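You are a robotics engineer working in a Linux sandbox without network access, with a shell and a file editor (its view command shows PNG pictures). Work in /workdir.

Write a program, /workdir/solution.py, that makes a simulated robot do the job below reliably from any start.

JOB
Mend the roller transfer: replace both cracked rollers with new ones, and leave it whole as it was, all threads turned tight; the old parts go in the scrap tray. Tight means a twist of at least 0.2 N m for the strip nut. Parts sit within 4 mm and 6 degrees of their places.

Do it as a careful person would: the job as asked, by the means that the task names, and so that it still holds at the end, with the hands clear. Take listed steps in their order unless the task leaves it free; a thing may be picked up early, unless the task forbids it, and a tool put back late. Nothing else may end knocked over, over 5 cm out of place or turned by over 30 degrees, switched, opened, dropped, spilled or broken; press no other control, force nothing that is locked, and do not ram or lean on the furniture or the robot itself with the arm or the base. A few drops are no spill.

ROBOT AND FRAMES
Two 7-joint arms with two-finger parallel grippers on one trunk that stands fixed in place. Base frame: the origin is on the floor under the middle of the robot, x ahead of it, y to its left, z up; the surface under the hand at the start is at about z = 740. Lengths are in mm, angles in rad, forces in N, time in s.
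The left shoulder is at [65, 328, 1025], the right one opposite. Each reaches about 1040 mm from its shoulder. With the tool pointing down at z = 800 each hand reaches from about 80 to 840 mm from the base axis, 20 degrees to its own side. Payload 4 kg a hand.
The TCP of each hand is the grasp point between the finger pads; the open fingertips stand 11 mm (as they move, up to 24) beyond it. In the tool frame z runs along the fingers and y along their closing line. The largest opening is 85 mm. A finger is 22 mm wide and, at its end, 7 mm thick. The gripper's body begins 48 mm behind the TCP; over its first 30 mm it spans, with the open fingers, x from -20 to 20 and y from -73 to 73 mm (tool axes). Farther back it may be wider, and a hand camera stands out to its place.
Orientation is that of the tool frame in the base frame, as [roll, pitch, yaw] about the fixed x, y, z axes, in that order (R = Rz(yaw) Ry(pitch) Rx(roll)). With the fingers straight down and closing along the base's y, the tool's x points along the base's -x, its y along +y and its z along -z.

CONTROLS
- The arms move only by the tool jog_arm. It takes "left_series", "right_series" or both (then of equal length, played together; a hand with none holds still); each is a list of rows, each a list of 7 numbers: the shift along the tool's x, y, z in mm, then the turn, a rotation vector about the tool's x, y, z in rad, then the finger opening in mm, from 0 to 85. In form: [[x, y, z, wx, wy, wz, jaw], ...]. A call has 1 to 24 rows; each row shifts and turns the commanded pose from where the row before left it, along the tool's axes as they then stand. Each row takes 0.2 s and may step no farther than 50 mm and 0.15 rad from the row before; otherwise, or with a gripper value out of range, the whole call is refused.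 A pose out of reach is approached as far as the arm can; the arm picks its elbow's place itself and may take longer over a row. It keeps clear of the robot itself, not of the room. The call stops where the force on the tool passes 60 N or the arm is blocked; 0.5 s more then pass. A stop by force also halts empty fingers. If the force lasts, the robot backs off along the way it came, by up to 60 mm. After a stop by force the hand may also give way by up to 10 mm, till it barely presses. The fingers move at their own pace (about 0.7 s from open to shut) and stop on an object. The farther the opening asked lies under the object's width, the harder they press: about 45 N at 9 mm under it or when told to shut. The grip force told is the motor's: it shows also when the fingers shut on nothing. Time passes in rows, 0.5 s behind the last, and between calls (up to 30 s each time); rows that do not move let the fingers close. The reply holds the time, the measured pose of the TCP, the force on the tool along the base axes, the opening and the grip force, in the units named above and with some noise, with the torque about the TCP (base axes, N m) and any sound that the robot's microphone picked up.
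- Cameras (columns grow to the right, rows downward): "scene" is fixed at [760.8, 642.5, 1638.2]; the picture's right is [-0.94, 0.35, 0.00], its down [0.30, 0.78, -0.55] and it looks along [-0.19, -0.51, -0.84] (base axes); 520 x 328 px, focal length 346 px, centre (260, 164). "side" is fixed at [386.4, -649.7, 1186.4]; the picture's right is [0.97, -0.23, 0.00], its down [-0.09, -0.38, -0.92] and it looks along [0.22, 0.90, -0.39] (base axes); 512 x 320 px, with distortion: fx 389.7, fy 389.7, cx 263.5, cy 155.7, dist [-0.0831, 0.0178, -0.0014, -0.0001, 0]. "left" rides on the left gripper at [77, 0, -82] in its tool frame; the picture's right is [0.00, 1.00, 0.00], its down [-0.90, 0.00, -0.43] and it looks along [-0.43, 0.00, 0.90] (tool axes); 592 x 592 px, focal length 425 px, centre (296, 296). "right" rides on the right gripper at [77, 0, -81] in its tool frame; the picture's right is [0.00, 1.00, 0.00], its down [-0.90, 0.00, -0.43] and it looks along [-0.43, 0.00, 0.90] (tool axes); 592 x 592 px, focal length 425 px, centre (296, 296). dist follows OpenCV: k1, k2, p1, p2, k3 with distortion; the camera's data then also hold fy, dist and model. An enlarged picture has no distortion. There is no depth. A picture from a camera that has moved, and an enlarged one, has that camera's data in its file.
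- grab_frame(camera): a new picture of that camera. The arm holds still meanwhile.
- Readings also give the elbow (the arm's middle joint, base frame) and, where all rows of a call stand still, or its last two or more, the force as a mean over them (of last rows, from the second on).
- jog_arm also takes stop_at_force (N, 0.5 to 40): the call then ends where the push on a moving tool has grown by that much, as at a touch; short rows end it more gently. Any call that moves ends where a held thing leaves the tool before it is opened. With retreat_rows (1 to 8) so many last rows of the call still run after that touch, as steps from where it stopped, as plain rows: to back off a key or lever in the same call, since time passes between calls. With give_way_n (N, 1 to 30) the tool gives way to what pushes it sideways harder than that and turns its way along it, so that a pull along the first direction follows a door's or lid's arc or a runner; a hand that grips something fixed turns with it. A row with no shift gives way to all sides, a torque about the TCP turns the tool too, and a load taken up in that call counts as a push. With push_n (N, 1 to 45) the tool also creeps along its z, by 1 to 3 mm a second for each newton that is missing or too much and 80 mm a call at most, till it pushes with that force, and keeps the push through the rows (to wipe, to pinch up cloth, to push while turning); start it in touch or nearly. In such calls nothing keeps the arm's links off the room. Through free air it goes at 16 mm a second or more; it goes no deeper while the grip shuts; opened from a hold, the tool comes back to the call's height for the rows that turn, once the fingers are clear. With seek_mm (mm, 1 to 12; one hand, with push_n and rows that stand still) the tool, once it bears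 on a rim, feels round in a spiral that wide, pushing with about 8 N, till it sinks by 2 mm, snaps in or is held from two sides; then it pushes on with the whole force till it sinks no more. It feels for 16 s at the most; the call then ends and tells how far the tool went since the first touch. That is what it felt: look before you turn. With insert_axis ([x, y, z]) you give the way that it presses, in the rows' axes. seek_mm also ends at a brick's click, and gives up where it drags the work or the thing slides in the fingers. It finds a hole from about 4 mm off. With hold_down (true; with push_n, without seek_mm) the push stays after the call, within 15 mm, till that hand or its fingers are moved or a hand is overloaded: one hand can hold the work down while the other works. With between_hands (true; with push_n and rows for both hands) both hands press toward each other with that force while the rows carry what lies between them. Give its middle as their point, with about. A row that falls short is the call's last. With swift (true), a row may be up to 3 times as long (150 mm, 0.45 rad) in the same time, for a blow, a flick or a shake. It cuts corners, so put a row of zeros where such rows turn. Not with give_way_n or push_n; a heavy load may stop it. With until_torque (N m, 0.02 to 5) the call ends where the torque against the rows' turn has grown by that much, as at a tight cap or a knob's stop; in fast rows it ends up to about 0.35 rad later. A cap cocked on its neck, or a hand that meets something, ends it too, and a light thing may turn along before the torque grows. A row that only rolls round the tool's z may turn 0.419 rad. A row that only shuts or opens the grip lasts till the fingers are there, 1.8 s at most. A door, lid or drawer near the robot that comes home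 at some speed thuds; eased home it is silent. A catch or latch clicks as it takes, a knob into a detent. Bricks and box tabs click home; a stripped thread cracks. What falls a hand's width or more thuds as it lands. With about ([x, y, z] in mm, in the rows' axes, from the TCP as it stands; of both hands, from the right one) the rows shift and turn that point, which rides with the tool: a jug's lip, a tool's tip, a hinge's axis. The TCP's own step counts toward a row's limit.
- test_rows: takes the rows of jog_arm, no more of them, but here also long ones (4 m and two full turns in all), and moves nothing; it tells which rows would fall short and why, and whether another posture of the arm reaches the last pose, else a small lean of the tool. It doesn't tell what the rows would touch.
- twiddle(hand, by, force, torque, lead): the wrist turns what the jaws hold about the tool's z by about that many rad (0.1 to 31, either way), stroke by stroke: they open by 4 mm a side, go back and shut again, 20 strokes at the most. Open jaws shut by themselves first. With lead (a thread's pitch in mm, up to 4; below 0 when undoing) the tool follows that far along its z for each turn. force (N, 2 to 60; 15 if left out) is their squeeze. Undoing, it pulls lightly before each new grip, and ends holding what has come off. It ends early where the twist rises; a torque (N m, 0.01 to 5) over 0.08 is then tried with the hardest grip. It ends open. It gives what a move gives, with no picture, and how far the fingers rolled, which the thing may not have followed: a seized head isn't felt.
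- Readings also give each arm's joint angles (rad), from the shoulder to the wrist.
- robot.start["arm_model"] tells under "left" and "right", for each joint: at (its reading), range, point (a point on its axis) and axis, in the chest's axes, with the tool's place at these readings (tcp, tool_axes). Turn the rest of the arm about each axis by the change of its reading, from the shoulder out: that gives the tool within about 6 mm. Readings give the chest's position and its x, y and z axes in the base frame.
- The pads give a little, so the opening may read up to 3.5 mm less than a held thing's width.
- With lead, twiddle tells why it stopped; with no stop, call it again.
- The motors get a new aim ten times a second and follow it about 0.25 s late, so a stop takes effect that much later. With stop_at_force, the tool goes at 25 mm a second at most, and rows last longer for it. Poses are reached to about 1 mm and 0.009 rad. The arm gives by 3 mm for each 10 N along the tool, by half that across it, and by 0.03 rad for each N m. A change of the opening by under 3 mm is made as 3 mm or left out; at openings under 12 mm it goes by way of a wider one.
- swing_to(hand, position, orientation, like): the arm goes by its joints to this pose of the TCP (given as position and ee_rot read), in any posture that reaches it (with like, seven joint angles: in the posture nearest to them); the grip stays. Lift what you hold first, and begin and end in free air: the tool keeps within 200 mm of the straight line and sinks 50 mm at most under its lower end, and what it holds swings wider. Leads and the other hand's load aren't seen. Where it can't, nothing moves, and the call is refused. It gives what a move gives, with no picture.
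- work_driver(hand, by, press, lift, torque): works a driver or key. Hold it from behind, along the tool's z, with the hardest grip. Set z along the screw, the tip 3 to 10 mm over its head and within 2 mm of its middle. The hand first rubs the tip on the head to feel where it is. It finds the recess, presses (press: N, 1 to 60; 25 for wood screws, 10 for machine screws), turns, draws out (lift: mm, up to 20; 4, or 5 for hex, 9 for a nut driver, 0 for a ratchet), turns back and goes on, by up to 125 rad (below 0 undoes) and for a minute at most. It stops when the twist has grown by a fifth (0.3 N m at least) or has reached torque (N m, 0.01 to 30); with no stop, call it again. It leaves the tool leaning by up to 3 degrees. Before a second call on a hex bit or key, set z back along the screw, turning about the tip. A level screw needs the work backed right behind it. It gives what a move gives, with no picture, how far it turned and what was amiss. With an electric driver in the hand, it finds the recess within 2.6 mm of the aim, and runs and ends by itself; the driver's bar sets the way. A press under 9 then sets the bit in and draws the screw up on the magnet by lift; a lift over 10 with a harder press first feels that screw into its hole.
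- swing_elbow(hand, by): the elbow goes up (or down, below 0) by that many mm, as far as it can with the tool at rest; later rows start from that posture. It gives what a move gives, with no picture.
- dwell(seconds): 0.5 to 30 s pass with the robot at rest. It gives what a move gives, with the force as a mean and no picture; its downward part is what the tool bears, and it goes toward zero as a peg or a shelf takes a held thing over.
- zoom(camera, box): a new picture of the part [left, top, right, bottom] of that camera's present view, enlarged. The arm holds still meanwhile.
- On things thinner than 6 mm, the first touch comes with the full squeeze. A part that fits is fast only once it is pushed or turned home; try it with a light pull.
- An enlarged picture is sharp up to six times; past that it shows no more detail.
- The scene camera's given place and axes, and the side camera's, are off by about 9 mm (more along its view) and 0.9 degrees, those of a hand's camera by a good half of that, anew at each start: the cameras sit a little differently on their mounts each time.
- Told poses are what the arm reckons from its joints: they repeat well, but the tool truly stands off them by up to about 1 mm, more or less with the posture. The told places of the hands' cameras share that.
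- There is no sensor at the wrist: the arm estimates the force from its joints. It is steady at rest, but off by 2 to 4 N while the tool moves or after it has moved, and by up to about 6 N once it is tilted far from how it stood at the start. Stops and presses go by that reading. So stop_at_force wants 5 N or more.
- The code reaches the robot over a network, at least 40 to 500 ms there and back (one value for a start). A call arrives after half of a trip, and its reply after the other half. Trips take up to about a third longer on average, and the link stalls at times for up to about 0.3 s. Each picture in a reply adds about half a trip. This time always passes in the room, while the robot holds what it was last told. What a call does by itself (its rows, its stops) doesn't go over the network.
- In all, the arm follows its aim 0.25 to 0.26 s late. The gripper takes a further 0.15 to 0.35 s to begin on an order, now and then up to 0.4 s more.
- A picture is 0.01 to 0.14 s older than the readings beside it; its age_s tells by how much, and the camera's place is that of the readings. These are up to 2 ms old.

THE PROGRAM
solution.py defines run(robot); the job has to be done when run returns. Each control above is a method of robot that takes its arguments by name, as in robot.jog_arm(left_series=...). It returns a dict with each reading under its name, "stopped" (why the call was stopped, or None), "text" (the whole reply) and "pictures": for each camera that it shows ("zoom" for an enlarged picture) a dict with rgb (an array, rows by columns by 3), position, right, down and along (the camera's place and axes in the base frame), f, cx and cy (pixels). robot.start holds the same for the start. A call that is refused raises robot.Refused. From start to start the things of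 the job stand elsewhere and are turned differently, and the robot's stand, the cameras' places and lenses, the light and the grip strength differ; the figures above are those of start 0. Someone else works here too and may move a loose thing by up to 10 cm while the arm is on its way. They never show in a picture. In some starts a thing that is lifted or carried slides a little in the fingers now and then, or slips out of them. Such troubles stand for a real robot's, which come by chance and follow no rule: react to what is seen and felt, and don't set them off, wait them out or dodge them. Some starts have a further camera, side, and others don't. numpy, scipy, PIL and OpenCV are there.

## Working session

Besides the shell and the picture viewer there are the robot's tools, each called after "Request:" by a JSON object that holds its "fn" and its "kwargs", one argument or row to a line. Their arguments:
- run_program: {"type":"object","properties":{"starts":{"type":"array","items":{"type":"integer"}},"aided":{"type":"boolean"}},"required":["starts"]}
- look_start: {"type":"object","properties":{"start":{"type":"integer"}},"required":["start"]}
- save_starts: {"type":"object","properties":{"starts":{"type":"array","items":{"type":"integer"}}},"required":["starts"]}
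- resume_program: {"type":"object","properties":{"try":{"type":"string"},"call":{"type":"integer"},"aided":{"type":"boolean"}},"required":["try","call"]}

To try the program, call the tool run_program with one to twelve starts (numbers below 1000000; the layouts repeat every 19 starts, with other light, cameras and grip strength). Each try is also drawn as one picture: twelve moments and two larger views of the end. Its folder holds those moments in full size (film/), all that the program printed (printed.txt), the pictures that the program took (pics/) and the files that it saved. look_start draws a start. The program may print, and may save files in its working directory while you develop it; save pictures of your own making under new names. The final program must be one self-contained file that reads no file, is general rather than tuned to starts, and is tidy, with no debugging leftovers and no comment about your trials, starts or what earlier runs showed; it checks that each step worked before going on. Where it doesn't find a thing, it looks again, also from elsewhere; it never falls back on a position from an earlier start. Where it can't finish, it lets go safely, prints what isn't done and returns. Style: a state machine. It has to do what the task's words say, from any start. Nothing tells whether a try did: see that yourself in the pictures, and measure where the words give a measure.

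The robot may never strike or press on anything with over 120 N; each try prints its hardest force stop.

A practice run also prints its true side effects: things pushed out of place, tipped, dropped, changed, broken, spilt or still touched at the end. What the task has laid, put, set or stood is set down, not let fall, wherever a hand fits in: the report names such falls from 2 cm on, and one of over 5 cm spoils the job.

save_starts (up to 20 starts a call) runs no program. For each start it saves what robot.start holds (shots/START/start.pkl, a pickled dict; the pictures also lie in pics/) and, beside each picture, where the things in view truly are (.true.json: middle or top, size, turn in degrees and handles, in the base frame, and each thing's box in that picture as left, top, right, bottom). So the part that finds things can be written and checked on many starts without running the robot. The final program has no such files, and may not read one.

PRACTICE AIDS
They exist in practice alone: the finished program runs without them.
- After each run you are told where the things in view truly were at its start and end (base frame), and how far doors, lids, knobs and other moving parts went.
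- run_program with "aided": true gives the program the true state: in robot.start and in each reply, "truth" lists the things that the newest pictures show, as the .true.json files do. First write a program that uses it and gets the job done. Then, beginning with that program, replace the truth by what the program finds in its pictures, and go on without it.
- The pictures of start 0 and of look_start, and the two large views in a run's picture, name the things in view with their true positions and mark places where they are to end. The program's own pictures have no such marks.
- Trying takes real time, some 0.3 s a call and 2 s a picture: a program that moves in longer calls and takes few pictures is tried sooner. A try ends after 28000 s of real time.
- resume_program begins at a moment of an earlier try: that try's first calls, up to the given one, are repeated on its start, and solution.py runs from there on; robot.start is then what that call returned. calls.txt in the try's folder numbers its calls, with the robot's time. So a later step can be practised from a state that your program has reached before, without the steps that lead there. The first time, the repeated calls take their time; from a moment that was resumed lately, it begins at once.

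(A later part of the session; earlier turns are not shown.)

Request:
{"fn": "run_program", "kwargs": {
  "starts": [2,9,3,4,8,10,14,13,15,16,17,18],
  "aided": true
}}

```text
start 2: the program ran to its end; ended at 966 s after 401 calls; force stops 0; side effects: none; picture: runs/013_start2/film.png
truly, at the start (base frame, mm): white roller middle [570.0, 160.0, 777.0], turned -90.0 degrees; white roller middle [600.0, -213.0, 765.0], turned -90.0 degrees; white roller middle [570.0, 72.0, 777.0], turned -90.0 degrees; white roller middle [570.0, 28.0, 777.0], turned -90.0 degrees; white roller middle [600.0, -266.0, 765.0], turned -90.0 degrees; white roller middle [570.0, -60.0, 777.0], turned -90.0 degrees; guide strip middle [501.0, 50.0, 792.0], turned -90.0 degrees; guide strip middle [639.0, 50.0, 792.0], turned -90.0 degrees; strip nut middle [501.0, 50.0, 805.0], turned -90.0 degrees; strip nut middle [639.0, 50.0, 805.0], turned -90.0 degrees; cracked roller middle [570.0, 116.0, 777.0], turned -90.0 degrees; cracked roller middle [570.0, -16.0, 777.0], turned -90.0 degrees; scrap tray top [511.0, 361.0, 744.0], turned -60.0 degrees; scrap tray middle [511.0, 361.0, 760.0], turned -60.0 degrees
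truly, at the end (base frame, mm): white roller middle [570.0, 160.0, 777.0], turned -90.0 degrees; white roller middle [569.0, -16.0, 777.0], turned -90.0 degrees; white roller middle [570.0, 72.0, 777.0], turned -90.0 degrees; white roller middle [570.0, 28.0, 777.0], turned -90.0 degrees; white roller middle [569.0, 116.0, 777.0], turned -90.0 degrees; white roller middle [570.0, -60.0, 777.0], turned -90.0 degrees; guide strip middle [501.0, 50.0, 792.0], turned -90.0 degrees; guide strip middle [640.0, 50.0, 792.0], turned -90.0 degrees; strip nut middle [501.0, 50.0, 805.0], turned 134.0 degrees; strip nut middle [639.0, 50.0, 805.0], turned 141.0 degrees; cracked roller middle [523.0, 341.0, 757.0], turned -60.0 degrees; cracked roller middle [498.0, 384.0, 757.0], turned -60.0 degrees; scrap tray top [511.0, 361.0, 744.0], turned -60.0 degrees; scrap tray middle [511.0, 361.0, 760.0], turned -60.0 degrees
chaos {} 1400
The transfer is mended.

start 9: the program ran to its end; ended at 1020 s after 415 calls; force stops 0; side effects: none; picture: runs/013_start9/film.png
truly, at the start (base frame, mm): white roller middle [570.0, 260.0, 777.0], turned -90.0 degrees; white roller middle [600.0, -113.0, 765.0], turned -90.0 degrees; white roller middle [570.0, 172.0, 777.0], turned -90.0 degrees; white roller middle [570.0, 128.0, 777.0], turned -90.0 degrees; white roller middle [600.0, -166.0, 765.0], turned -90.0 degrees; white roller middle [570.0, 40.0, 777.0], turned -90.0 degrees; guide strip middle [501.0, 150.0, 792.0], turned -90.0 degrees; guide strip middle [639.0, 150.0, 792.0], turned -90.0 degrees; strip nut middle [501.0, 150.0, 805.0], turned -90.0 degrees; strip nut middle [639.0, 150.0, 805.0], turned -90.0 degrees; cracked roller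 middle [570.0, 216.0, 777.0], turned -90.0 degrees; cracked roller middle [570.0, 84.0, 777.0], turned -90.0 degrees; scrap tray top [570.0, 470.0, 744.0], turned -71.0 degrees; scrap tray middle [570.0, 470.0, 760.0], turned -71.0 degrees
truly, at the end (base frame, mm): white roller middle [570.0, 261.0, 777.0], turned -90.0 degrees; white roller middle [568.0, 84.0, 777.0], turned -90.0 degrees; white roller middle [570.0, 172.0, 777.0], turned -90.0 degrees; white roller middle [570.0, 129.0, 777.0], turned -90.0 degrees; white roller middle [571.0, 216.0, 777.0], turned -90.0 degrees; white roller middle [570.0, 40.0, 777.0], turned -90.0 degrees; guide strip middle [501.0, 150.0, 792.0], turned -90.0 degrees; guide strip middle [639.0, 150.0, 792.0], turned -90.0 degrees; strip nut middle [501.0, 150.0, 805.0], turned -126.0 degrees; strip nut middle [639.0, 150.0, 805.0], turned -121.0 degrees; cracked roller middle [577.0, 448.0, 757.0], turned -70.0 degrees; cracked roller middle [563.0, 492.0, 757.0], turned -71.0 degrees; scrap tray top [570.0, 470.0, 744.0], turned -71.0 degrees; scrap tray middle [570.0, 470.0, 760.0], turned -71.0 degrees
chaos {} 1400
park: the nut (x +69, y +0) has slipped out of the fingers
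take_out: the strip (x +69, y +0) has slipped out of the fingers
The transfer is mended.

start 3: the program ran to its end; ended at 1339 s after 731 calls; force stops 0; side effects: none; picture: runs/013_start3/film.png
truly, at the start (base frame, mm): white roller middle [670.0, 110.0, 777.0], turned -90.0 degrees; white roller middle [700.0, -264.0, 765.0], turned -90.0 degrees; white roller middle [670.0, 22.0, 777.0], turned -90.0 degrees; white roller middle [670.0, -22.0, 777.0], turned -90.0 degrees; white roller middle [700.0, -316.0, 765.0], turned -90.0 degrees; white roller middle [670.0, -110.0, 777.0], turned -90.0 degrees; guide strip middle [601.0, 0.0, 792.0], turned -90.0 degrees; guide strip middle [739.0, 0.0, 792.0], turned -90.0 degrees; strip nut middle [601.0, 0.0, 805.0], turned -90.0 degrees; strip nut middle [739.0, 0.0, 805.0], turned -90.0 degrees; cracked roller middle [670.0, 66.0, 777.0], turned -90.0 degrees; cracked roller middle [670.0, -66.0, 777.0], turned -90.0 degrees; scrap tray top [640.0, 337.0, 744.0], turned -101.0 degrees; scrap tray middle [640.0, 337.0, 760.0], turned -101.0 degrees
truly, at the end (base frame, mm): white roller middle [316.0, -1.0, 753.0], turned -179.0 degrees; white roller middle [700.0, -264.0, 765.0], turned -90.0 degrees; white roller middle [543.0, -67.0, 753.0], turned -180.0 degrees; white roller middle [414.0, -1.0, 753.0], turned 0.0 degrees; white roller middle [700.0, -316.0, 765.0], turned -90.0 degrees; white roller middle [370.0, -2.0, 753.0], turned 0.0 degrees; guide strip middle [460.0, 0.0, 746.0], turned -90.0 degrees; guide strip middle [499.0, 1.0, 746.0], turned -90.0 degrees; strip nut middle [542.0, 55.0, 747.0], turned 65.0 degrees; strip nut middle [552.0, 32.0, 747.0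], turned -173.0 degrees; cracked roller middle [636.0, 314.0, 757.0], turned -101.0 degrees; cracked roller middle [643.0, 361.0, 757.0], turned -101.0 degrees; scrap tray top [640.0, 337.0, 744.0], turned -101.0 degrees; scrap tray middle [640.0, 337.0, 760.0], turned -101.0 degrees
chaos {'nut': (0.85, 3)} 1300
chaos drops nut (x +69, y +0) at [-25. -22. 128.]
park: the nut (x +69, y +0) has slipped out of the fingers
chaos drops nut (x +69, y +0) at [-24.  21. 111.]
lay_right: the nut (x +69, y +0) has slipped out of the fingers
lay_right: the nut (x +69, y +0) has slipped out of the fingers
chaos drops nut (x +69, y +0) at [-96. -32. 145.]
park: the nut (x +69, y +0) has slipped out of the fingers
uncover: the nut (x +69, y +0) is not to be had
uncover: the nut (x +69, y +0) is not to be had
uncover: the nut (x +69, y +0) is not to be had
uncover: the nut (x +69, y +0) is not to be had
uncover: the nut (x +69, y +0) is not to be had
time cap [('nut (x -69, y +0)', 'lying'), ('nut (x +69, y +0)', 'buried'), ('strip (x -69, y +0)', 'lying'), ('strip (x +69, y +0)', 'lying'), ('cracked roller (x +0, y +66)', 'scrapped'), ('cracked roller (x +0, y -66)', 'scrapped'), ('white roller (x +0, y +110)', 'lying'), ('white roller (x +0, y +66)', 'lying'), ('white roller (x +0, y +22)', 'lying'), ('white roller (x +0, y -22)', 'lying'), ('white roller (x +0, y -66)', 'lying'), ('white roller (x +0, y -110)', 'lying')]

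start 4: the program ran to its end; ended at 1112 s after 454 calls; force stops 0; side effects: none; picture: runs/013_start4/film.png
truly, at the start (base frame, mm): white roller middle [570.0, 160.0, 777.0], turned -90.0 degrees; white roller middle [600.0, -213.0, 765.0], turned -90.0 degrees; white roller middle [570.0, 72.0, 777.0], turned -90.0 degrees; white roller middle [570.0, 28.0, 777.0], turned -90.0 degrees; white roller middle [600.0, -266.0, 765.0], turned -90.0 degrees; white roller middle [570.0, -60.0, 777.0], turned -90.0 degrees; guide strip middle [501.0, 50.0, 792.0], turned -90.0 degrees; guide strip middle [639.0, 50.0, 792.0], turned -90.0 degrees; strip nut middle [501.0, 50.0, 805.0], turned -90.0 degrees; strip nut middle [639.0, 50.0, 805.0], turned -90.0 degrees; cracked roller middle [570.0, 116.0, 777.0], turned -90.0 degrees; cracked roller middle [570.0, -16.0, 777.0], turned -90.0 degrees; scrap tray top [542.0, 356.0, 744.0], turned -71.0 degrees; scrap tray middle [542.0, 356.0, 760.0], turned -71.0 degrees; leaflet middle [891.0, 125.0, 873.0], turned -95.0 degrees
truly, at the end (base frame, mm): white roller middle [570.0, 160.0, 777.0], turned -90.0 degrees; white roller middle [570.0, -15.0, 777.0], turned -90.0 degrees; white roller middle [570.0, 72.0, 777.0], turned -90.0 degrees; white roller middle [570.0, 28.0, 777.0], turned -90.0 degrees; white roller middle [570.0, 117.0, 777.0], turned -90.0 degrees; white roller middle [570.0, -60.0, 777.0], turned -90.0 degrees; guide strip middle [501.0, 50.0, 792.0], turned -90.0 degrees; guide strip middle [639.0, 50.0, 792.0], turned -90.0 degrees; strip nut middle [501.0, 50.0, 805.0], turned 134.0 degrees; strip nut middle [639.0, 50.0, 805.0], turned 140.0 degrees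; cracked roller middle [551.0, 332.0, 757.0], turned -71.0 degrees; cracked roller middle [533.0, 376.0, 757.0], turned -71.0 degrees; scrap tray top [542.0, 356.0, 744.0], turned -71.0 degrees; scrap tray middle [542.0, 356.0, 760.0], turned -71.0 degrees
chaos {'nut': (0.85, 3)} 1300
chaos drops nut (x +69, y +0) at [-124.  -46.   67.]
park: the nut (x +69, y +0) has slipped out of the fingers
chaos drops nut (x +69, y +0) at [-69. -33. 128.]
insert: the nut (x +69, y +0) has slipped out of the fingers
chaos drops nut (x +69, y +0) at [-107.  -32.  136.]
lay_right: the nut (x +69, y +0) has slipped out of the fingers
The transfer is mended.

start 8: the program ran to its end; ended at 1300 s after 648 calls; force stops 0; side effects: none; picture: runs/013_start8/film.png
truly, at the start (base frame, mm): white roller middle [570.0, 160.0, 777.0], turned -90.0 degrees; white roller middle [600.0, -214.0, 765.0], turned -90.0 degrees; white roller middle [570.0, 72.0, 777.0], turned -90.0 degrees; white roller middle [570.0, 28.0, 777.0], turned -90.0 degrees; white roller middle [600.0, -266.0, 765.0], turned -90.0 degrees; white roller middle [570.0, -60.0, 777.0], turned -90.0 degrees; guide strip middle [501.0, 50.0, 792.0], turned -90.0 degrees; guide strip middle [639.0, 50.0, 792.0], turned -90.0 degrees; strip nut middle [501.0, 50.0, 805.0], turned -90.0 degrees; strip nut middle [639.0, 50.0, 805.0], turned -90.0 degrees; cracked roller middle [570.0, 116.0, 777.0], turned -90.0 degrees; cracked roller middle [570.0, -16.0, 777.0], turned -90.0 degrees; scrap tray top [478.0, 300.0, 744.0], turned -79.0 degrees; scrap tray middle [478.0, 300.0, 760.0], turned -79.0 degrees; leaflet middle [854.0, 2.0, 873.0], turned -106.0 degrees
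truly, at the end (base frame, mm): white roller middle [389.0, -133.0, 753.0], turned -91.0 degrees; white roller middle [443.0, -26.0, 753.0], turned 0.0 degrees; white roller middle [270.0, 50.0, 753.0], turned 179.0 degrees; white roller middle [318.0, 49.0, 753.0], turned 180.0 degrees; white roller middle [217.0, 52.0, 753.0], turned 180.0 degrees; white roller middle [267.0, -57.0, 753.0], turned -90.0 degrees; guide strip middle [361.0, 50.0, 746.0], turned -90.0 degrees; guide strip middle [399.0, 50.0, 746.0], turned -90.0 degrees; strip nut middle [442.0, 98.0, 747.0], turned 58.0 degrees; strip nut middle [448.0, 72.0, 753.0], turned -19.0 degrees; cracked roller middle [483.0, 274.0, 757.0], turned -79.0 degrees; cracked roller middle [472.0, 324.0, 757.0], turned -79.0 degrees; scrap tray top [478.0, 300.0, 744.0], turned -79.0 degrees; scrap tray middle [478.0, 300.0, 760.0], turned -79.0 degrees
chaos {'nut': (0.85, 3)} 1300
chaos drops nut (x +69, y +0) at [-125.  -45.   71.]
park: the nut (x +69, y +0) has slipped out of the fingers
chaos drops nut (x +69, y +0) at [ 54.  -2. 127.]
insert: the nut (x +69, y +0) has slipped out of the fingers
chaos drops nut (x +69, y +0) at [-64. -31. 147.]
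park: the nut (x +69, y +0) has slipped out of the fingers
park: the white roller (x +0, y +22) has slipped out of the fingers
time cap [('nut (x -69, y +0)', 'lying'), ('nut (x +69, y +0)', 'lost'), ('strip (x -69, y +0)', 'lying'), ('strip (x +69, y +0)', 'lying'), ('cracked roller (x +0, y +66)', 'scrapped'), ('cracked roller (x +0, y -66)', 'scrapped'), ('white roller (x +0, y +110)', 'lying'), ('white roller (x +0, y +66)', 'lying'), ('white roller (x +0, y +22)', 'lying'), ('white roller (x +0, y -22)', 'lying'), ('white roller (x +0, y -66)', 'lying'), ('white roller (x +0, y -110)', 'lying')]

start 10: the program ran to its end; ended at 1037 s after 479 calls; force stops 0; side effects: none; picture: runs/013_start10/film.png
truly, at the start (base frame, mm): white roller middle [570.0, 110.0, 777.0], turned -90.0 degrees; white roller middle [600.0, -264.0, 765.0], turned -90.0 degrees; white roller middle [570.0, 22.0, 777.0], turned -90.0 degrees; white roller middle [570.0, -22.0, 777.0], turned -90.0 degrees; white roller middle [600.0, -316.0, 765.0], turned -90.0 degrees; white roller middle [570.0, -110.0, 777.0], turned -90.0 degrees; guide strip middle [501.0, 0.0, 792.0], turned -90.0 degrees; guide strip middle [639.0, 0.0, 792.0], turned -90.0 degrees; strip nut middle [501.0, 0.0, 805.0], turned -90.0 degrees; strip nut middle [639.0, 0.0, 805.0], turned -90.0 degrees; cracked roller middle [570.0, 66.0, 777.0], turned -90.0 degrees; cracked roller middle [570.0, -66.0, 777.0], turned -90.0 degrees; scrap tray top [621.0, 309.0, 744.0], turned -61.0 degrees; scrap tray middle [621.0, 309.0, 760.0], turned -61.0 degrees; leaflet middle [900.0, -98.0, 873.0], turned -94.0 degrees
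truly, at the end (base frame, mm): white roller middle [570.0, 110.0, 777.0], turned -90.0 degrees; white roller middle [569.0, -66.0, 777.0], turned -90.0 degrees; white roller middle [570.0, 22.0, 777.0], turned -90.0 degrees; white roller middle [570.0, -22.0, 777.0], turned -90.0 degrees; white roller middle [569.0, 66.0, 777.0], turned -90.0 degrees; white roller middle [570.0, -110.0, 777.0], turned -90.0 degrees; guide strip middle [500.0, 1.0, 792.0], turned -90.0 degrees; guide strip middle [639.0, 0.0, 792.0], turned -90.0 degrees; strip nut middle [501.0, 0.0, 805.0], turned -115.0 degrees; strip nut middle [639.0, 0.0, 805.0], turned -123.0 degrees; cracked roller middle [633.0, 291.0, 757.0], turned -60.0 degrees; cracked roller middle [607.0, 331.0, 757.0], turned -60.0 degrees; scrap tray top [622.0, 309.0, 744.0], turned -61.0 degrees; scrap tray middle [622.0, 309.0, 760.0], turned -61.0 degrees
chaos {'nut': (0.85, 3)} 1300
fetch: the fingers did not get hold of the strip
chaos drops nut (x +69, y +0) at [-127.  -46.  128.]
insert: the nut (x +69, y +0) has slipped out of the fingers
chaos drops nut (x -69, y +0) at [-124.   41.   68.]
fetch: the nut (x -69, y +0) has slipped out of the fingers
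The transfer is mended.

start 14: the program ran to its end; ended at 1332 s after 751 calls; force stops 0; side effects: none; picture: runs/013_start14/film.png
truly, at the start (base frame, mm): white roller middle [570.0, 60.0, 777.0], turned -90.0 degrees; white roller middle [600.0, -313.0, 765.0], turned -90.0 degrees; white roller middle [570.0, -28.0, 777.0], turned -90.0 degrees; white roller middle [570.0, -72.0, 777.0], turned -90.0 degrees; white roller middle [600.0, -366.0, 765.0], turned -90.0 degrees; white roller middle [570.0, -160.0, 777.0], turned -90.0 degrees; guide strip middle [501.0, -50.0, 792.0], turned -90.0 degrees; guide strip middle [639.0, -50.0, 792.0], turned -90.0 degrees; strip nut middle [501.0, -50.0, 805.0], turned -90.0 degrees; strip nut middle [639.0, -50.0, 805.0], turned -90.0 degrees; cracked roller middle [570.0, 16.0, 777.0], turned -90.0 degrees; cracked roller middle [570.0, -116.0, 777.0], turned -90.0 degrees; scrap tray top [609.0, 240.0, 744.0], turned -79.0 degrees; scrap tray middle [609.0, 240.0, 760.0], turned -79.0 degrees
truly, at the end (base frame, mm): white roller middle [570.0, 61.0, 777.0], turned -90.0 degrees; white roller middle [569.0, -116.0, 777.0], turned -90.0 degrees; white roller middle [570.0, -28.0, 777.0], turned 90.0 degrees; white roller middle [317.0, -49.0, 753.0], turned 0.0 degrees; white roller middle [571.0, 17.0, 777.0], turned -90.0 degrees; white roller middle [570.0, -160.0, 777.0], turned -90.0 degrees; guide strip middle [359.0, -49.0, 746.0], turned -90.0 degrees; guide strip middle [399.0, -49.0, 746.0], turned -89.0 degrees; strip nut middle [444.0, -3.0, 747.0], turned 113.0 degrees; strip nut middle [527.0, -50.0, 758.0], turned -4.0 degrees; cracked roller middle [614.0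, 216.0, 757.0], turned -78.0 degrees; cracked roller middle [603.0, 266.0, 757.0], turned -78.0 degrees; scrap tray top [609.0, 240.0, 744.0], turned -79.0 degrees; scrap tray middle [609.0, 240.0, 760.0], turned -79.0 degrees
chaos {'nut': (0.85, 3)} 1300
chaos drops nut (x +69, y +0) at [-87. -35. 128.]
park: the nut (x +69, y +0) has slipped out of the fingers
fetch: the nut (x +69, y +0) is not to be seen
chaos drops nut (x +69, y +0) at [ -8. -18. 128.]
insert: the nut (x +69, y +0) has slipped out of the fingers
time cap [('nut (x -69, y +0)', 'lying'), ('nut (x +69, y +0)', 'buried'), ('strip (x -69, y +0)', 'lying'), ('strip (x +69, y +0)', 'lying'), ('cracked roller (x +0, y +66)', 'scrapped'), ('cracked roller (x +0, y -66)', 'scrapped'), ('white roller (x +0, y -22)', 'lying')]

start 13: the program ran to its end; ended at 467 s after 188 calls; force stops 0; side effects: none; picture: runs/013_start13/film.png
truly, at the start (base frame, mm): white roller middle [570.0, 160.0, 777.0], turned -90.0 degrees; white roller middle [600.0, -214.0, 765.0], turned -90.0 degrees; white roller middle [570.0, 72.0, 777.0], turned -90.0 degrees; white roller middle [570.0, 28.0, 777.0], turned -90.0 degrees; white roller middle [600.0, -266.0, 765.0], turned -90.0 degrees; white roller middle [570.0, -60.0, 777.0], turned -90.0 degrees; guide strip middle [501.0, 50.0, 792.0], turned -90.0 degrees; guide strip middle [639.0, 50.0, 792.0], turned -90.0 degrees; strip nut middle [501.0, 50.0, 805.0], turned -90.0 degrees; strip nut middle [639.0, 50.0, 805.0], turned -90.0 degrees; cracked roller middle [570.0, 116.0, 777.0], turned -90.0 degrees; cracked roller middle [570.0, -16.0, 777.0], turned -90.0 degrees; scrap tray top [641.0, 362.0, 744.0], turned -71.0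 degrees; scrap tray middle [641.0, 362.0, 760.0], turned -71.0 degrees
truly, at the end (base frame, mm): white roller middle [570.0, 160.0, 777.0], turned -90.0 degrees; white roller middle [600.0, -214.0, 765.0], turned -90.0 degrees; white roller middle [570.0, 72.0, 777.0], turned -90.0 degrees; white roller middle [570.0, 28.0, 777.0], turned -90.0 degrees; white roller middle [600.0, -266.0, 765.0], turned -90.0 degrees; white roller middle [570.0, -60.0, 777.0], turned -90.0 degrees; guide strip middle [389.0, 68.0, 747.0], turned -101.0 degrees; guide strip middle [468.0, 53.0, 746.0], turned -90.0 degrees; strip nut middle [443.0, 95.0, 747.0], turned 67.0 degrees; strip nut middle [442.0, 5.0, 747.0], turned 67.0 degrees; cracked roller middle [570.0, 116.0, 777.0], turned -90.0 degrees; cracked roller middle [570.0, -16.0, 777.0], turned -90.0 degrees; scrap tray top [641.0, 362.0, 744.0], turned -71.0 degrees; scrap tray middle [641.0, 362.0, 760.0], turned -71.0 degrees
chaos {'strip': (0.8, 3)} 1300
chaos drops strip (x -69, y +0) at [-182.   16.  128.]
park: the strip (x -69, y +0) has slipped out of the fingers
chaos drops strip (x +69, y +0) at [-74.  15. 130.]
park: the strip (x +69, y +0) has slipped out of the fingers
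chaos drops strip (x +69, y +0) at [-140.    4.  155.]
park: the strip (x +69, y +0) has slipped out of the fingers
lay_right: there is no room for the fingers round the strip (x +69, y +0)
lay_right: there is no room for the fingers round the strip (x +69, y +0)
lay_right: there is no room for the fingers round the strip (x +69, y +0)
lay_right: there is no room for the fingers round the strip (x +69, y +0)
lay_right: there is no room for the fingers round the strip (x +69, y +0)
lay_right: there is no room for the fingers round the strip (x +69, y +0)
Not done: the nut (x -69, y +0) is lying, the nut (x +69, y +0) is lying, the strip (x -69, y +0) is lying, the strip (x +69, y +0) is lost, the cracked roller (x +0, y +66) is seated, the cracked roller (x +0, y -66) is seated, the white roller (x +0, y +66) is lying, the white roller (x +0, y -66) is lying.

start 15: the program ran to its end; ended at 1222 s after 577 calls; force stops 0; side effects: none; picture: runs/013_start15/film.png
truly, at the start (base frame, mm): white roller middle [570.0, 160.0, 777.0], turned -90.0 degrees; white roller middle [600.0, -213.0, 765.0], turned -90.0 degrees; white roller middle [570.0, 72.0, 777.0], turned -90.0 degrees; white roller middle [570.0, 28.0, 777.0], turned -90.0 degrees; white roller middle [600.0, -266.0, 765.0], turned -90.0 degrees; white roller middle [570.0, -60.0, 777.0], turned -90.0 degrees; guide strip middle [501.0, 50.0, 792.0], turned -90.0 degrees; guide strip middle [639.0, 50.0, 792.0], turned -90.0 degrees; strip nut middle [501.0, 50.0, 805.0], turned -90.0 degrees; strip nut middle [639.0, 50.0, 805.0], turned -90.0 degrees; cracked roller middle [570.0, 116.0, 777.0], turned -90.0 degrees; cracked roller middle [570.0, -16.0, 777.0],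 turned -90.0 degrees; scrap tray top [639.0, 396.0, 744.0], turned -56.0 degrees; scrap tray middle [639.0, 396.0, 760.0], turned -56.0 degrees
truly, at the end (base frame, mm): white roller middle [570.0, 160.0, 777.0], turned -90.0 degrees; white roller middle [569.0, -16.0, 777.0], turned -90.0 degrees; white roller middle [570.0, 72.0, 777.0], turned -90.0 degrees; white roller middle [570.0, 28.0, 777.0], turned -90.0 degrees; white roller middle [568.0, 116.0, 777.0], turned 90.0 degrees; white roller middle [570.0, -59.0, 777.0], turned -90.0 degrees; guide strip middle [501.0, 50.0, 792.0], turned -90.0 degrees; guide strip middle [638.0, 50.0, 792.0], turned -90.0 degrees; strip nut middle [501.0, 50.0, 805.0], turned 131.0 degrees; strip nut middle [639.0, 50.0, 805.0], turned 137.0 degrees; cracked roller middle [652.0, 377.0, 757.0], turned -56.0 degrees; cracked roller middle [625.0, 417.0, 757.0], turned -56.0 degrees; scrap tray top [639.0, 396.0, 744.0], turned -56.0 degrees; scrap tray middle [639.0, 396.0, 760.0], turned -56.0 degrees
chaos {'strip': (0.8, 3)} 1300
chaos drops strip (x -69, y +0) at [-210.   17.  130.]
park: the strip (x -69, y +0) has slipped out of the fingers
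chaos drops strip (x +69, y +0) at [-20.  13. 130.]
park: the strip (x +69, y +0) has slipped out of the fingers
chaos drops strip (x +69, y +0) at [-193.  -41.  127.]
park: the strip (x +69, y +0) has slipped out of the fingers
insert: the white roller (x +0, y +66) has slipped out of the fingers
lay_right: the white roller (x +0, y +66) has slipped out of the fingers
insert: the white roller (x +0, y +66) has slipped out of the fingers
chaos drops strip (x -69, y +0) at [-70.  14. 117.]
insert: the strip (x -69, y +0) has slipped out of the fingers
insert: the nut (x +69, y +0) has slipped out of the fingers
The transfer is mended.

start 16: the program ran to its end; ended at 845 s after 377 calls; force stops 0; side effects: none; picture: runs/013_start16/film.png
truly, at the start (base frame, mm): white roller middle [670.0, 160.0, 777.0], turned -90.0 degrees; white roller middle [700.0, -213.0, 765.0], turned -90.0 degrees; white roller middle [670.0, 72.0, 777.0], turned -90.0 degrees; white roller middle [670.0, 28.0, 777.0], turned -90.0 degrees; white roller middle [700.0, -266.0, 765.0], turned -90.0 degrees; white roller middle [670.0, -60.0, 777.0], turned -90.0 degrees; guide strip middle [601.0, 50.0, 792.0], turned -90.0 degrees; guide strip middle [739.0, 50.0, 792.0], turned -90.0 degrees; strip nut middle [601.0, 50.0, 805.0], turned -90.0 degrees; strip nut middle [739.0, 50.0, 805.0], turned -90.0 degrees; cracked roller middle [670.0, 116.0, 777.0], turned -90.0 degrees; cracked roller middle [670.0, -16.0, 777.0], turned -90.0 degrees; scrap tray top [752.0, 354.0, 744.0], turned -82.0 degrees
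truly, at the end (base frame, mm): white roller middle [670.0, 161.0, 777.0], turned -90.0 degrees; white roller middle [669.0, -16.0, 777.0], turned -90.0 degrees; white roller middle [670.0, 73.0, 777.0], turned -90.0 degrees; white roller middle [670.0, 29.0, 777.0], turned -90.0 degrees; white roller middle [670.0, 117.0, 777.0], turned -90.0 degrees; white roller middle [670.0, -60.0, 777.0], turned -90.0 degrees; guide strip middle [568.0, 50.0, 746.0], turned -90.0 degrees; guide strip middle [740.0, 51.0, 792.0], turned -90.0 degrees; strip nut middle [542.0, 95.0, 747.0], turned -23.0 degrees; strip nut middle [545.0, 5.0, 747.0], turned -112.0 degrees; cracked roller middle [756.0, 328.0, 757.0], turned -82.0 degrees; cracked roller middle [747.0, 380.0, 757.0], turned -82.0 degrees; scrap tray top [752.0, 354.0, 744.0], turned -82.0 degrees
chaos {'strip': (0.8, 3)} 1300
chaos drops strip (x -69, y +0) at [-126.   13.  129.]
park: the strip (x -69, y +0) has slipped out of the fingers
chaos drops strip (x -69, y +0) at [-211.   13.  128.]
park: the strip (x -69, y +0) has slipped out of the fingers
chaos drops strip (x +69, y +0) at [-190.   18.  129.]
park: the strip (x +69, y +0) has slipped out of the fingers
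chaos drops strip (x +69, y +0) at [ 39.  12. 131.]
insert: the strip (x +69, y +0) has slipped out of the fingers
chaos drops strip (x +69, y +0) at [-190.    1.   70.]
park: the strip (x +69, y +0) has slipped out of the fingers
chaos drops strip (x -69, y +0) at [-69.  12. 131.]
insert: the strip (x -69, y +0) has slipped out of the fingers
lay_right: there is no room for the fingers round the strip (x -69, y +0)
lay_right: there is no room for the fingers round the strip (x -69, y +0)
lay_right: there is no room for the fingers round the strip (x -69, y +0)
lay_right: there is no room for the fingers round the strip (x -69, y +0)
lay_right: there is no room for the fingers round the strip (x -69, y +0)
lay_right: there is no room for the fingers round the strip (x -69, y +0)
Not done: the nut (x -69, y +0) is lying, the nut (x +69, y +0) is lying, the strip (x -69, y +0) is lost.

start 17: the program ran to its end; ended at 571 s after 237 calls; force stops 0; side effects: none; picture: runs/013_start17/film.png
truly, at the start (base frame, mm): white roller middle [570.0, 60.0, 777.0], turned -90.0 degrees; white roller middle [600.0, -313.0, 765.0], turned -90.0 degrees; white roller middle [570.0, -28.0, 777.0], turned -90.0 degrees; white roller middle [570.0, -72.0, 777.0], turned -90.0 degrees; white roller middle [600.0, -366.0, 765.0], turned -90.0 degrees; white roller middle [570.0, -160.0, 777.0], turned -90.0 degrees; guide strip middle [501.0, -50.0, 792.0], turned -90.0 degrees; guide strip middle [639.0, -50.0, 792.0], turned -90.0 degrees; strip nut middle [501.0, -50.0, 805.0], turned -90.0 degrees; strip nut middle [639.0, -50.0, 805.0], turned -90.0 degrees; cracked roller middle [570.0, 16.0, 777.0], turned -90.0 degrees; cracked roller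 middle [570.0, -116.0, 777.0], turned -90.0 degrees; scrap tray top [521.0, 293.0, 744.0], turned -64.0 degrees; scrap tray middle [521.0, 293.0, 760.0], turned -64.0 degrees
truly, at the end (base frame, mm): white roller middle [570.0, 61.0, 777.0], turned -90.0 degrees; white roller middle [600.0, -313.0, 765.0], turned -90.0 degrees; white roller middle [570.0, -28.0, 777.0], turned -90.0 degrees; white roller middle [570.0, -72.0, 777.0], turned -90.0 degrees; white roller middle [600.0, -366.0, 765.0], turned -90.0 degrees; white roller middle [570.0, -160.0, 777.0], turned -90.0 degrees; guide strip middle [359.0, -52.0, 746.0], turned -91.0 degrees; guide strip middle [399.0, -52.0, 746.0], turned -91.0 degrees; strip nut middle [444.0, -6.0, 747.0], turned 112.0 degrees; strip nut middle [446.0, -96.0, 747.0], turned 112.0 degrees; cracked roller middle [530.0, 275.0, 757.0], turned -65.0 degrees; cracked roller middle [519.0, 200.0, 753.0], turned -64.0 degrees; scrap tray top [521.0, 294.0, 744.0], turned -64.0 degrees; scrap tray middle [521.0, 294.0, 760.0], turned -64.0 degrees
chaos {'white roller': (0.8, 2), 'cracked roller': (0.8, 2)} 1300
chaos drops cracked roller (x +0, y -66) at [-38. 193. 126.]
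scrap: the cracked roller (x +0, y -66) has slipped out of the fingers
lay_right: there is no room for the fingers round the cracked roller (x +0, y -66)
lay_right: there is no room for the fingers round the cracked roller (x +0, y -66)
lay_right: there is no room for the fingers round the cracked roller (x +0, y -66)
lay_right: there is no room for the fingers round the cracked roller (x +0, y -66)
lay_right: there is no room for the fingers round the cracked roller (x +0, y -66)
lay_right: there is no room for the fingers round the cracked roller (x +0, y -66)
Not done: the nut (x -69, y +0) is lying, the nut (x +69, y +0) is lying, the strip (x -69, y +0) is lying, the strip (x +69, y +0) is lying, the cracked roller (x +0, y -66) is lost, the white roller (x +0, y +66) is lying, the white roller (x +0, y -66) is lying.

start 18: the program ran to its end; ended at 564 s after 242 calls; force stops 0; side effects: none; picture: runs/013_start18/film.png
truly, at the start (base frame, mm): white roller middle [570.0, 60.0, 777.0], turned -90.0 degrees; white roller middle [600.0, -314.0, 765.0], turned -90.0 degrees; white roller middle [570.0, -28.0, 777.0], turned -90.0 degrees; white roller middle [570.0, -72.0, 777.0], turned -90.0 degrees; white roller middle [600.0, -366.0, 765.0], turned -90.0 degrees; white roller middle [570.0, -160.0, 777.0], turned -90.0 degrees; guide strip middle [501.0, -50.0, 792.0], turned -90.0 degrees; guide strip middle [639.0, -50.0, 792.0], turned -90.0 degrees; strip nut middle [501.0, -50.0, 805.0], turned -90.0 degrees; strip nut middle [639.0, -50.0, 805.0], turned -90.0 degrees; cracked roller middle [570.0, 16.0, 777.0], turned -90.0 degrees; cracked roller middle [570.0, -116.0, 777.0], turned -90.0 degrees; scrap tray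 top [686.0, 256.0, 744.0], turned -100.0 degrees; scrap tray middle [686.0, 256.0, 760.0], turned -100.0 degrees
truly, at the end (base frame, mm): white roller middle [569.0, 60.0, 777.0], turned -90.0 degrees; white roller middle [600.0, -314.0, 765.0], turned -90.0 degrees; white roller middle [570.0, -28.0, 777.0], turned -90.0 degrees; white roller middle [570.0, -72.0, 777.0], turned -90.0 degrees; white roller middle [600.0, -366.0, 765.0], turned -90.0 degrees; white roller middle [570.0, -160.0, 777.0], turned -90.0 degrees; guide strip middle [360.0, -52.0, 746.0], turned -89.0 degrees; guide strip middle [400.0, -52.0, 746.0], turned -90.0 degrees; strip nut middle [443.0, -4.0, 747.0], turned 113.0 degrees; strip nut middle [444.0, -94.0, 747.0], turned 113.0 degrees; cracked roller middle [600.0, 166.0, 753.0], turned 58.0 degrees; cracked roller middle [569.0, -116.0, 777.0], turned -90.0 degrees; scrap tray top [688.0, 261.0, 744.0], turned -100.0 degrees
chaos {'white roller': (0.8, 2), 'cracked roller': (0.8, 2)} 1300
chaos drops cracked roller (x +0, y +66) at [ 76. 211. 124.]
scrap: the cracked roller (x +0, y +66) has slipped out of the fingers
chaos drops cracked roller (x +0, y -66) at [ 17. -12. 127.]
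scrap: the cracked roller (x +0, y -66) has slipped out of the fingers
lay_right: there is no room for the fingers round the cracked roller (x +0, y -66)
lay_right: there is no room for the fingers round the cracked roller (x +0, y -66)
chaos drops cracked roller (x +0, y -66) at [ 18. -11. 127.]
scrap: the cracked roller (x +0, y -66) has slipped out of the fingers
lay_right: there is no room for the fingers round the cracked roller (x +0, y -66)
look_for_part: the left hand did not get where it was sent
look_for_part: the left hand did not get where it was sent
look_for_part: the left hand did not get where it was sent
look_for_part: the left hand did not get where it was sent
look_for_part: the left hand did not get where it was sent
look_for_part: the left hand did not get where it was sent
Not done: the nut (x -69, y +0) is lying, the nut (x +69, y +0) is lying, the strip (x -69, y +0) is lying, the strip (x +69, y +0) is lying, the cracked roller (x +0, y +66) is lying, the cracked roller (x +0, y -66) is lost, the white roller (x +0, y +66) is lying, the white roller (x +0, y -66) is lying.
```

```bash
cd /workdir && wc -l src/*.py && cat src/a_base.py src/b_view.py
```

```text
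  123 src/a_base.py
  150 src/b_view.py
  157 src/c_fit.py
  229 src/d_parts.py
  228 src/e_arm.py
  681 src/f_job.py
 1568 total
"""Mends the roller transfer.

The nuts and the guide strips come off and are laid on the table, the cracked
rollers go into the scrap tray, new ones go from the rack into their slots, and
the strips and nuts go back on. Everything is found with the hand cameras, which
are first calibrated on the transfer itself. A part that slips or is moved is
looked for and, where it lies awkwardly, laid right in front of the transfer.
Lengths are in mm, angles in rad.
"""
from collections import Counter, namedtuple

import cv2
import numpy as np
from scipy.spatial.transform import Rotation

UP = np.array([0., 0., 1.])
DOWN = np.diag([1., -1., -1.])      # axes of a tool that points down, camera ahead
TABLE_GUESS = 740.

# The transfer, in its own axes: origin on the table under its middle, x along the rollers.
STRIP_X = 69.
SLOTS_Y = (110., 66., 22., -22., -66., -110.)
PLATE_TOP, WALL_TOP, DOWEL_TOP, STUD_TOP = 5., 46., 55., 71.
ROLLER_Z, STRIP_Z, NUT_Z = 37., 52., 65.5
THREAD_LEAD, THREAD_TURNS = 1., 6.3
NUT_FLATS = 24.
TRAY_FLOOR, TRAY_RIM = 4., 40.

# The robot.
OPEN = 85.
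FINGER_REACH, FINGER_HALF = 24., 11.
UPPER_ARM, FOREARM, WRIST_LENGTH = 421., 314., 310.
LEAST_SPAN, MOST_SPAN = 280., 712.   # from the shoulder to the wrist
HOME_JOINTS = [-0.4, 0.1, 0., 1.9, 0., 1.1, 0.]


class Trouble(Exception):
    """A step has not worked."""


# ---------------------------------------------------------------- geometry

def rot(vector):
    return cv2.Rodrigues(np.array(vector, float))[0]


def rotvec(matrix):
    return Rotation.from_matrix(matrix).as_rotvec()


def unit(v):
    return v / (np.linalg.norm(v, axis=-1, keepdims=True) + 1e-12)


def wrap(angle, period=2 * np.pi):
    return (angle + period / 2) % period - period / 2


def spacing(a, b):
    """The distance between two points, seen from above."""
    return float(np.hypot(a[0] - b[0], a[1] - b[1]))


class Pose:
    """A place p and axes R (as columns)."""

    def __init__(self, p, axes=np.eye(3)):
        self.p, self.R = np.array(p, float), np.array(axes, float)

    def __matmul__(self, other):
        return Pose(self.at(other.p), self.R @ other.R)

    def inverse(self):
        return Pose(-self.R.T @ self.p, self.R.T)

    def at(self, local):
        return np.asarray(local, float) @ self.R.T + self.p

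    def local(self, points):
        return (np.asarray(points, float) - self.p) @ self.R

    def moved(self, shift):
        return Pose(self.p + shift, self.R)

    def raised(self, by):
        return self.moved(UP * by)

    def at_height(self, z):
        return self.raised(z - self.p[2])

    def nudged(self, twist):
        """Shifted and turned along its own axes."""
        return self @ Pose(twist[:3], rot(twist[3:]))

    def turned(self, angle, about=None):
        """Turned about a plumb line."""
        about = self.p if about is None else about
        turn = rot(UP * angle)
        return Pose(about + turn @ (self.p - about), turn @ self.R)

    def twist_to(self, other):
        step = self.inverse() @ other
        return np.r_[step.p, rotvec(step.R)]

    @property
    def yaw(self):
        return float(np.arctan2(self.R[1, 0], self.R[0, 0]))


def level(p, yaw=0.):
    return Pose(p, rot(UP * yaw))


def tool_axes(yaw, lean):
    """Fingers down and the camera toward yaw; a lean swings the wrist the other way."""
    return rot(UP * yaw) @ rot([0, -lean, 0]) @ DOWN


def tool_yaw(axes):
    return float(np.arctan2(axes[0, 1], -axes[1, 1]))


CAMERA_MOUNT = Pose([77., 0., -81.8], rot([0, -0.4452, 0]) @ rot(UP * np.pi / 2))


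# ---------------------------------------------------------------- pictures

def told_camera(picture):
    u, _, vt = np.linalg.svd(np.stack([picture[k] for k in ('right', 'down', 'along')], 1))
    return Pose(picture['position'], u @ vt)


def tints(rgb):
    """How red and how yellow colours are, whatever their brightness."""
    r, g, b = np.moveaxis(np.log(rgb + 6), -1, 0)
    return r - g, g - b


def is_colour(name, rgb):
    red, yellow = tints(rgb)
    if name == 'green':
        return (red < -0.2) & (yellow > 0.05)
    if name == 'red':
        return (red > 0.55) & (yellow < 0.3)
    if name == 'brass':
        return (red > -0.08) & (yellow - red > 0.22) & (yellow > 0.33)
    if name == 'wood':
        return (red > 0.08) & (red < 0.45) & (yellow > 0.08) & (yellow - red < 0.2)
    return (abs(red) < 0.1) & (abs(yellow) < 0.12) & (rgb[..., 2] > 95)


# Mixes of red, green and blue that are brighter on a thing of that colour than beside it.
CONTRAST = {'green': (-0.7, 1., -0.3), 'red': (1., -1.3, 0.), 'white': (0., 0., 1.)}


class View:
    """A picture from a hand's camera, and where the hand was."""

    def __init__(self, picture, tool, mount, width, gain):
        self.f, self.centre = picture['f'], np.array([picture['cx'], picture['cy']], float)
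        self.detail = np.sqrt(self.f / 425)
        self.rgb = cv2.GaussianBlur(picture['rgb'].astype(np.float32), (0, 0), 0.6 * self.detail)
        self.rgb *= gain
        self.tool, self.camera, self.width = tool, tool @ mount, width

    def project(self, points):
        local = self.camera.local(points)
        return self.centre + self.f * local[..., :2] / np.maximum(local[..., 2:], 1e-3)

    def ray(self, pixel):
        """The way from the camera to what a pixel shows, for each mm of depth."""
        return self.camera.R @ np.r_[(np.array(pixel) - self.centre) / self.f, 1]

    def sample(self, pixels):
        at = (pixels - 0.5).astype(np.float32).reshape(len(pixels), -1, 2)
        rgb = cv2.remap(self.rgb, at, None, cv2.INTER_LINEAR, borderMode=cv2.BORDER_REPLICATE)
        return rgb.reshape(*pixels.shape[:-1], 3)

    def sees(self, points):
        """Which points lie in the picture and not behind the gripper."""
        pixels = self.project(points)
        seen = ((pixels > 3) & (pixels < np.array(self.rgb.shape[1::-1]) - 3)).all(-1)
        half = self.width / 2
        tip = np.interp(self.width, [26, 40, 60, 85], [24, 22.6, 18.9, 11])
        boxes = [([-12, half, tip - 40], [12, half + 9, tip + 1]),
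                 ([-15, half + 3, -50], [15, half + 20, tip - 13]),
                 ([-20, half + 3, -60], [20, half + 35, tip - 44]),
                 ([-38, 0, -200], [20, 75, -49])]
        for mirror in ([1, 1, 1], [1, -1, 1]):
            eye = self.tool.local(self.camera.p) * mirror
            way = self.tool.local(points) * mirror - eye + 1e-9
            for low, high in boxes:
                a, b = (low - eye) / way, (high - eye) / way
                seen &= np.minimum(a, b).max(-1).clip(0) >= np.maximum(a, b).min(-1).clip(None, 1)
        return seen

    def colours(self, points):
        return self.sample(self.project(points))

    def find_edges(self, contrast, points, along, outward, span):
        """For each point of a model, the nearest clear edge across it: pixel, normal, strength."""
        pixels = self.project(points)
        tangent = unit(self.project(points + 0.2 * along) - pixels)
        normal = np.stack([tangent[:, 1], -tangent[:, 0]], 1)
        normal *= np.sign(((self.project(points + 0.2 * outward) - pixels) * normal).sum(1))[:, None]
        step = 0.5 * self.detail
        count = int(np.ceil(span / 0.5)) + 3
        across = np.arange(-count, count + 1) * step
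        profile = sum(self.sample(pixels[:, None] + across[:, None] * normal[:, None]
                                  + aside * self.detail * tangent[:, None])
                      for aside in (-1.2, 0., 1.2)) / 3
        fall = profile[:, :-4] - profile[:, 4:]
        if contrast in CONTRAST:
            fall = fall @ CONTRAST[contrast]
        else:
            shade = (profile[:, :-4] + profile[:, 4:]).mean(-1) / 2
            fall = np.linalg.norm(fall, axis=-1) * 6 / np.sqrt(shade + 20)
        peaks = (fall[:, 1:-1] >= fall[:, :-2]) & (fall[:, 1:-1] > fall[:, 2:])
        heights = np.where(peaks, fall[:, 1:-1], 0)
        best = np.argmax(heights / (1 + (across[3:-3] / (span * self.detail)) ** 2), 1)
        rows = np.arange(len(points))
        a, b, c = (fall[rows, best + i] for i in range(3))
        offset = across[best + 3] + step * np.clip(0.5 * (a - c) / np.minimum(a - 2 * b + c, -1e-6), -1, 1)
        return pixels + offset[:, None] * normal, normal, heights[rows, best]


class Plan:
    """What a view shows of a level plane round an origin, as a map seen from above."""

    CELL = 2.

    def __init__(self, view, origin, radius):
        self.origin = origin
        self.points = origin.at(self.grid(radius))
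        self.rgb, self.seen = view.colours(self.points), view.sees(self.points)

    @classmethod
    def grid(cls, radius):
        count = int(np.ceil(radius / cls.CELL))
        line = np.arange(-count, count + 1) * cls.CELL
        return np.stack(np.broadcast_arrays(line[:, None], line[None], 0.), -1)

    def mask(self, colour):
        """Where a colour shows. Brown is wood of a deeper and darker shade than the table's."""
        if colour != 'brown':
            return is_colour(colour, self.rgb) & self.seen
        wood = self.mask('wood')
        depth = sum(tints(self.rgb)) - 0.3 * np.log(self.rgb[..., 1] + 6)
        return wood & (depth > np.median(depth[wood]) + 0.11) if wood.any() else wood

    def share(self, mask, boxes, yaw):
        """For each cell, the share of the mask under boxes (x, y, half length, half width) laid there."""
        radius = max(np.hypot(abs(x) + a, abs(y) + b) for x, y, a, b in boxes)
        local = self.grid(radius) @ rot(UP * (yaw - self.origin.yaw))
        kernel = np.max([((np.array([a, b]) - abs(local[..., :2] - [x, y])) / self.CELL + 0.5).clip(0, 1).prod(-1)
                         for x, y, a, b in boxes], 0).astype(np.float32)
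        return cv2.filter2D(mask.astype(np.float32), -1, kernel / kernel.sum(), borderType=cv2.BORDER_CONSTANT)

    def matches(self, colour, inside, outside, least=0.4):
        """Poses where the colour fills one set of boxes and leaves the other free, best first."""
        mask = self.mask(colour)
        if not mask.any():
            return []
        yaws = self.origin.yaw + np.radians(np.arange(-90, 90, 3))
        scores = np.array([self.share(mask, inside, yaw) - 0.6 * self.share(mask, outside, yaw) for yaw in yaws])
        best, turn = scores.max(0), scores.argmax(0)
        found = []
        while best.max() > least and len(found) < 8:
            cell = np.unravel_index(best.argmax(), best.shape)
            found.append(level(self.points[cell], yaws[turn[cell]]))
            _, _, length, width = inside[0]
            best[(abs(found[-1].local(self.points)[..., :2]) < [1.5 * length, 1.6 * width + 3]).all(-1)] = 0
        return found
```

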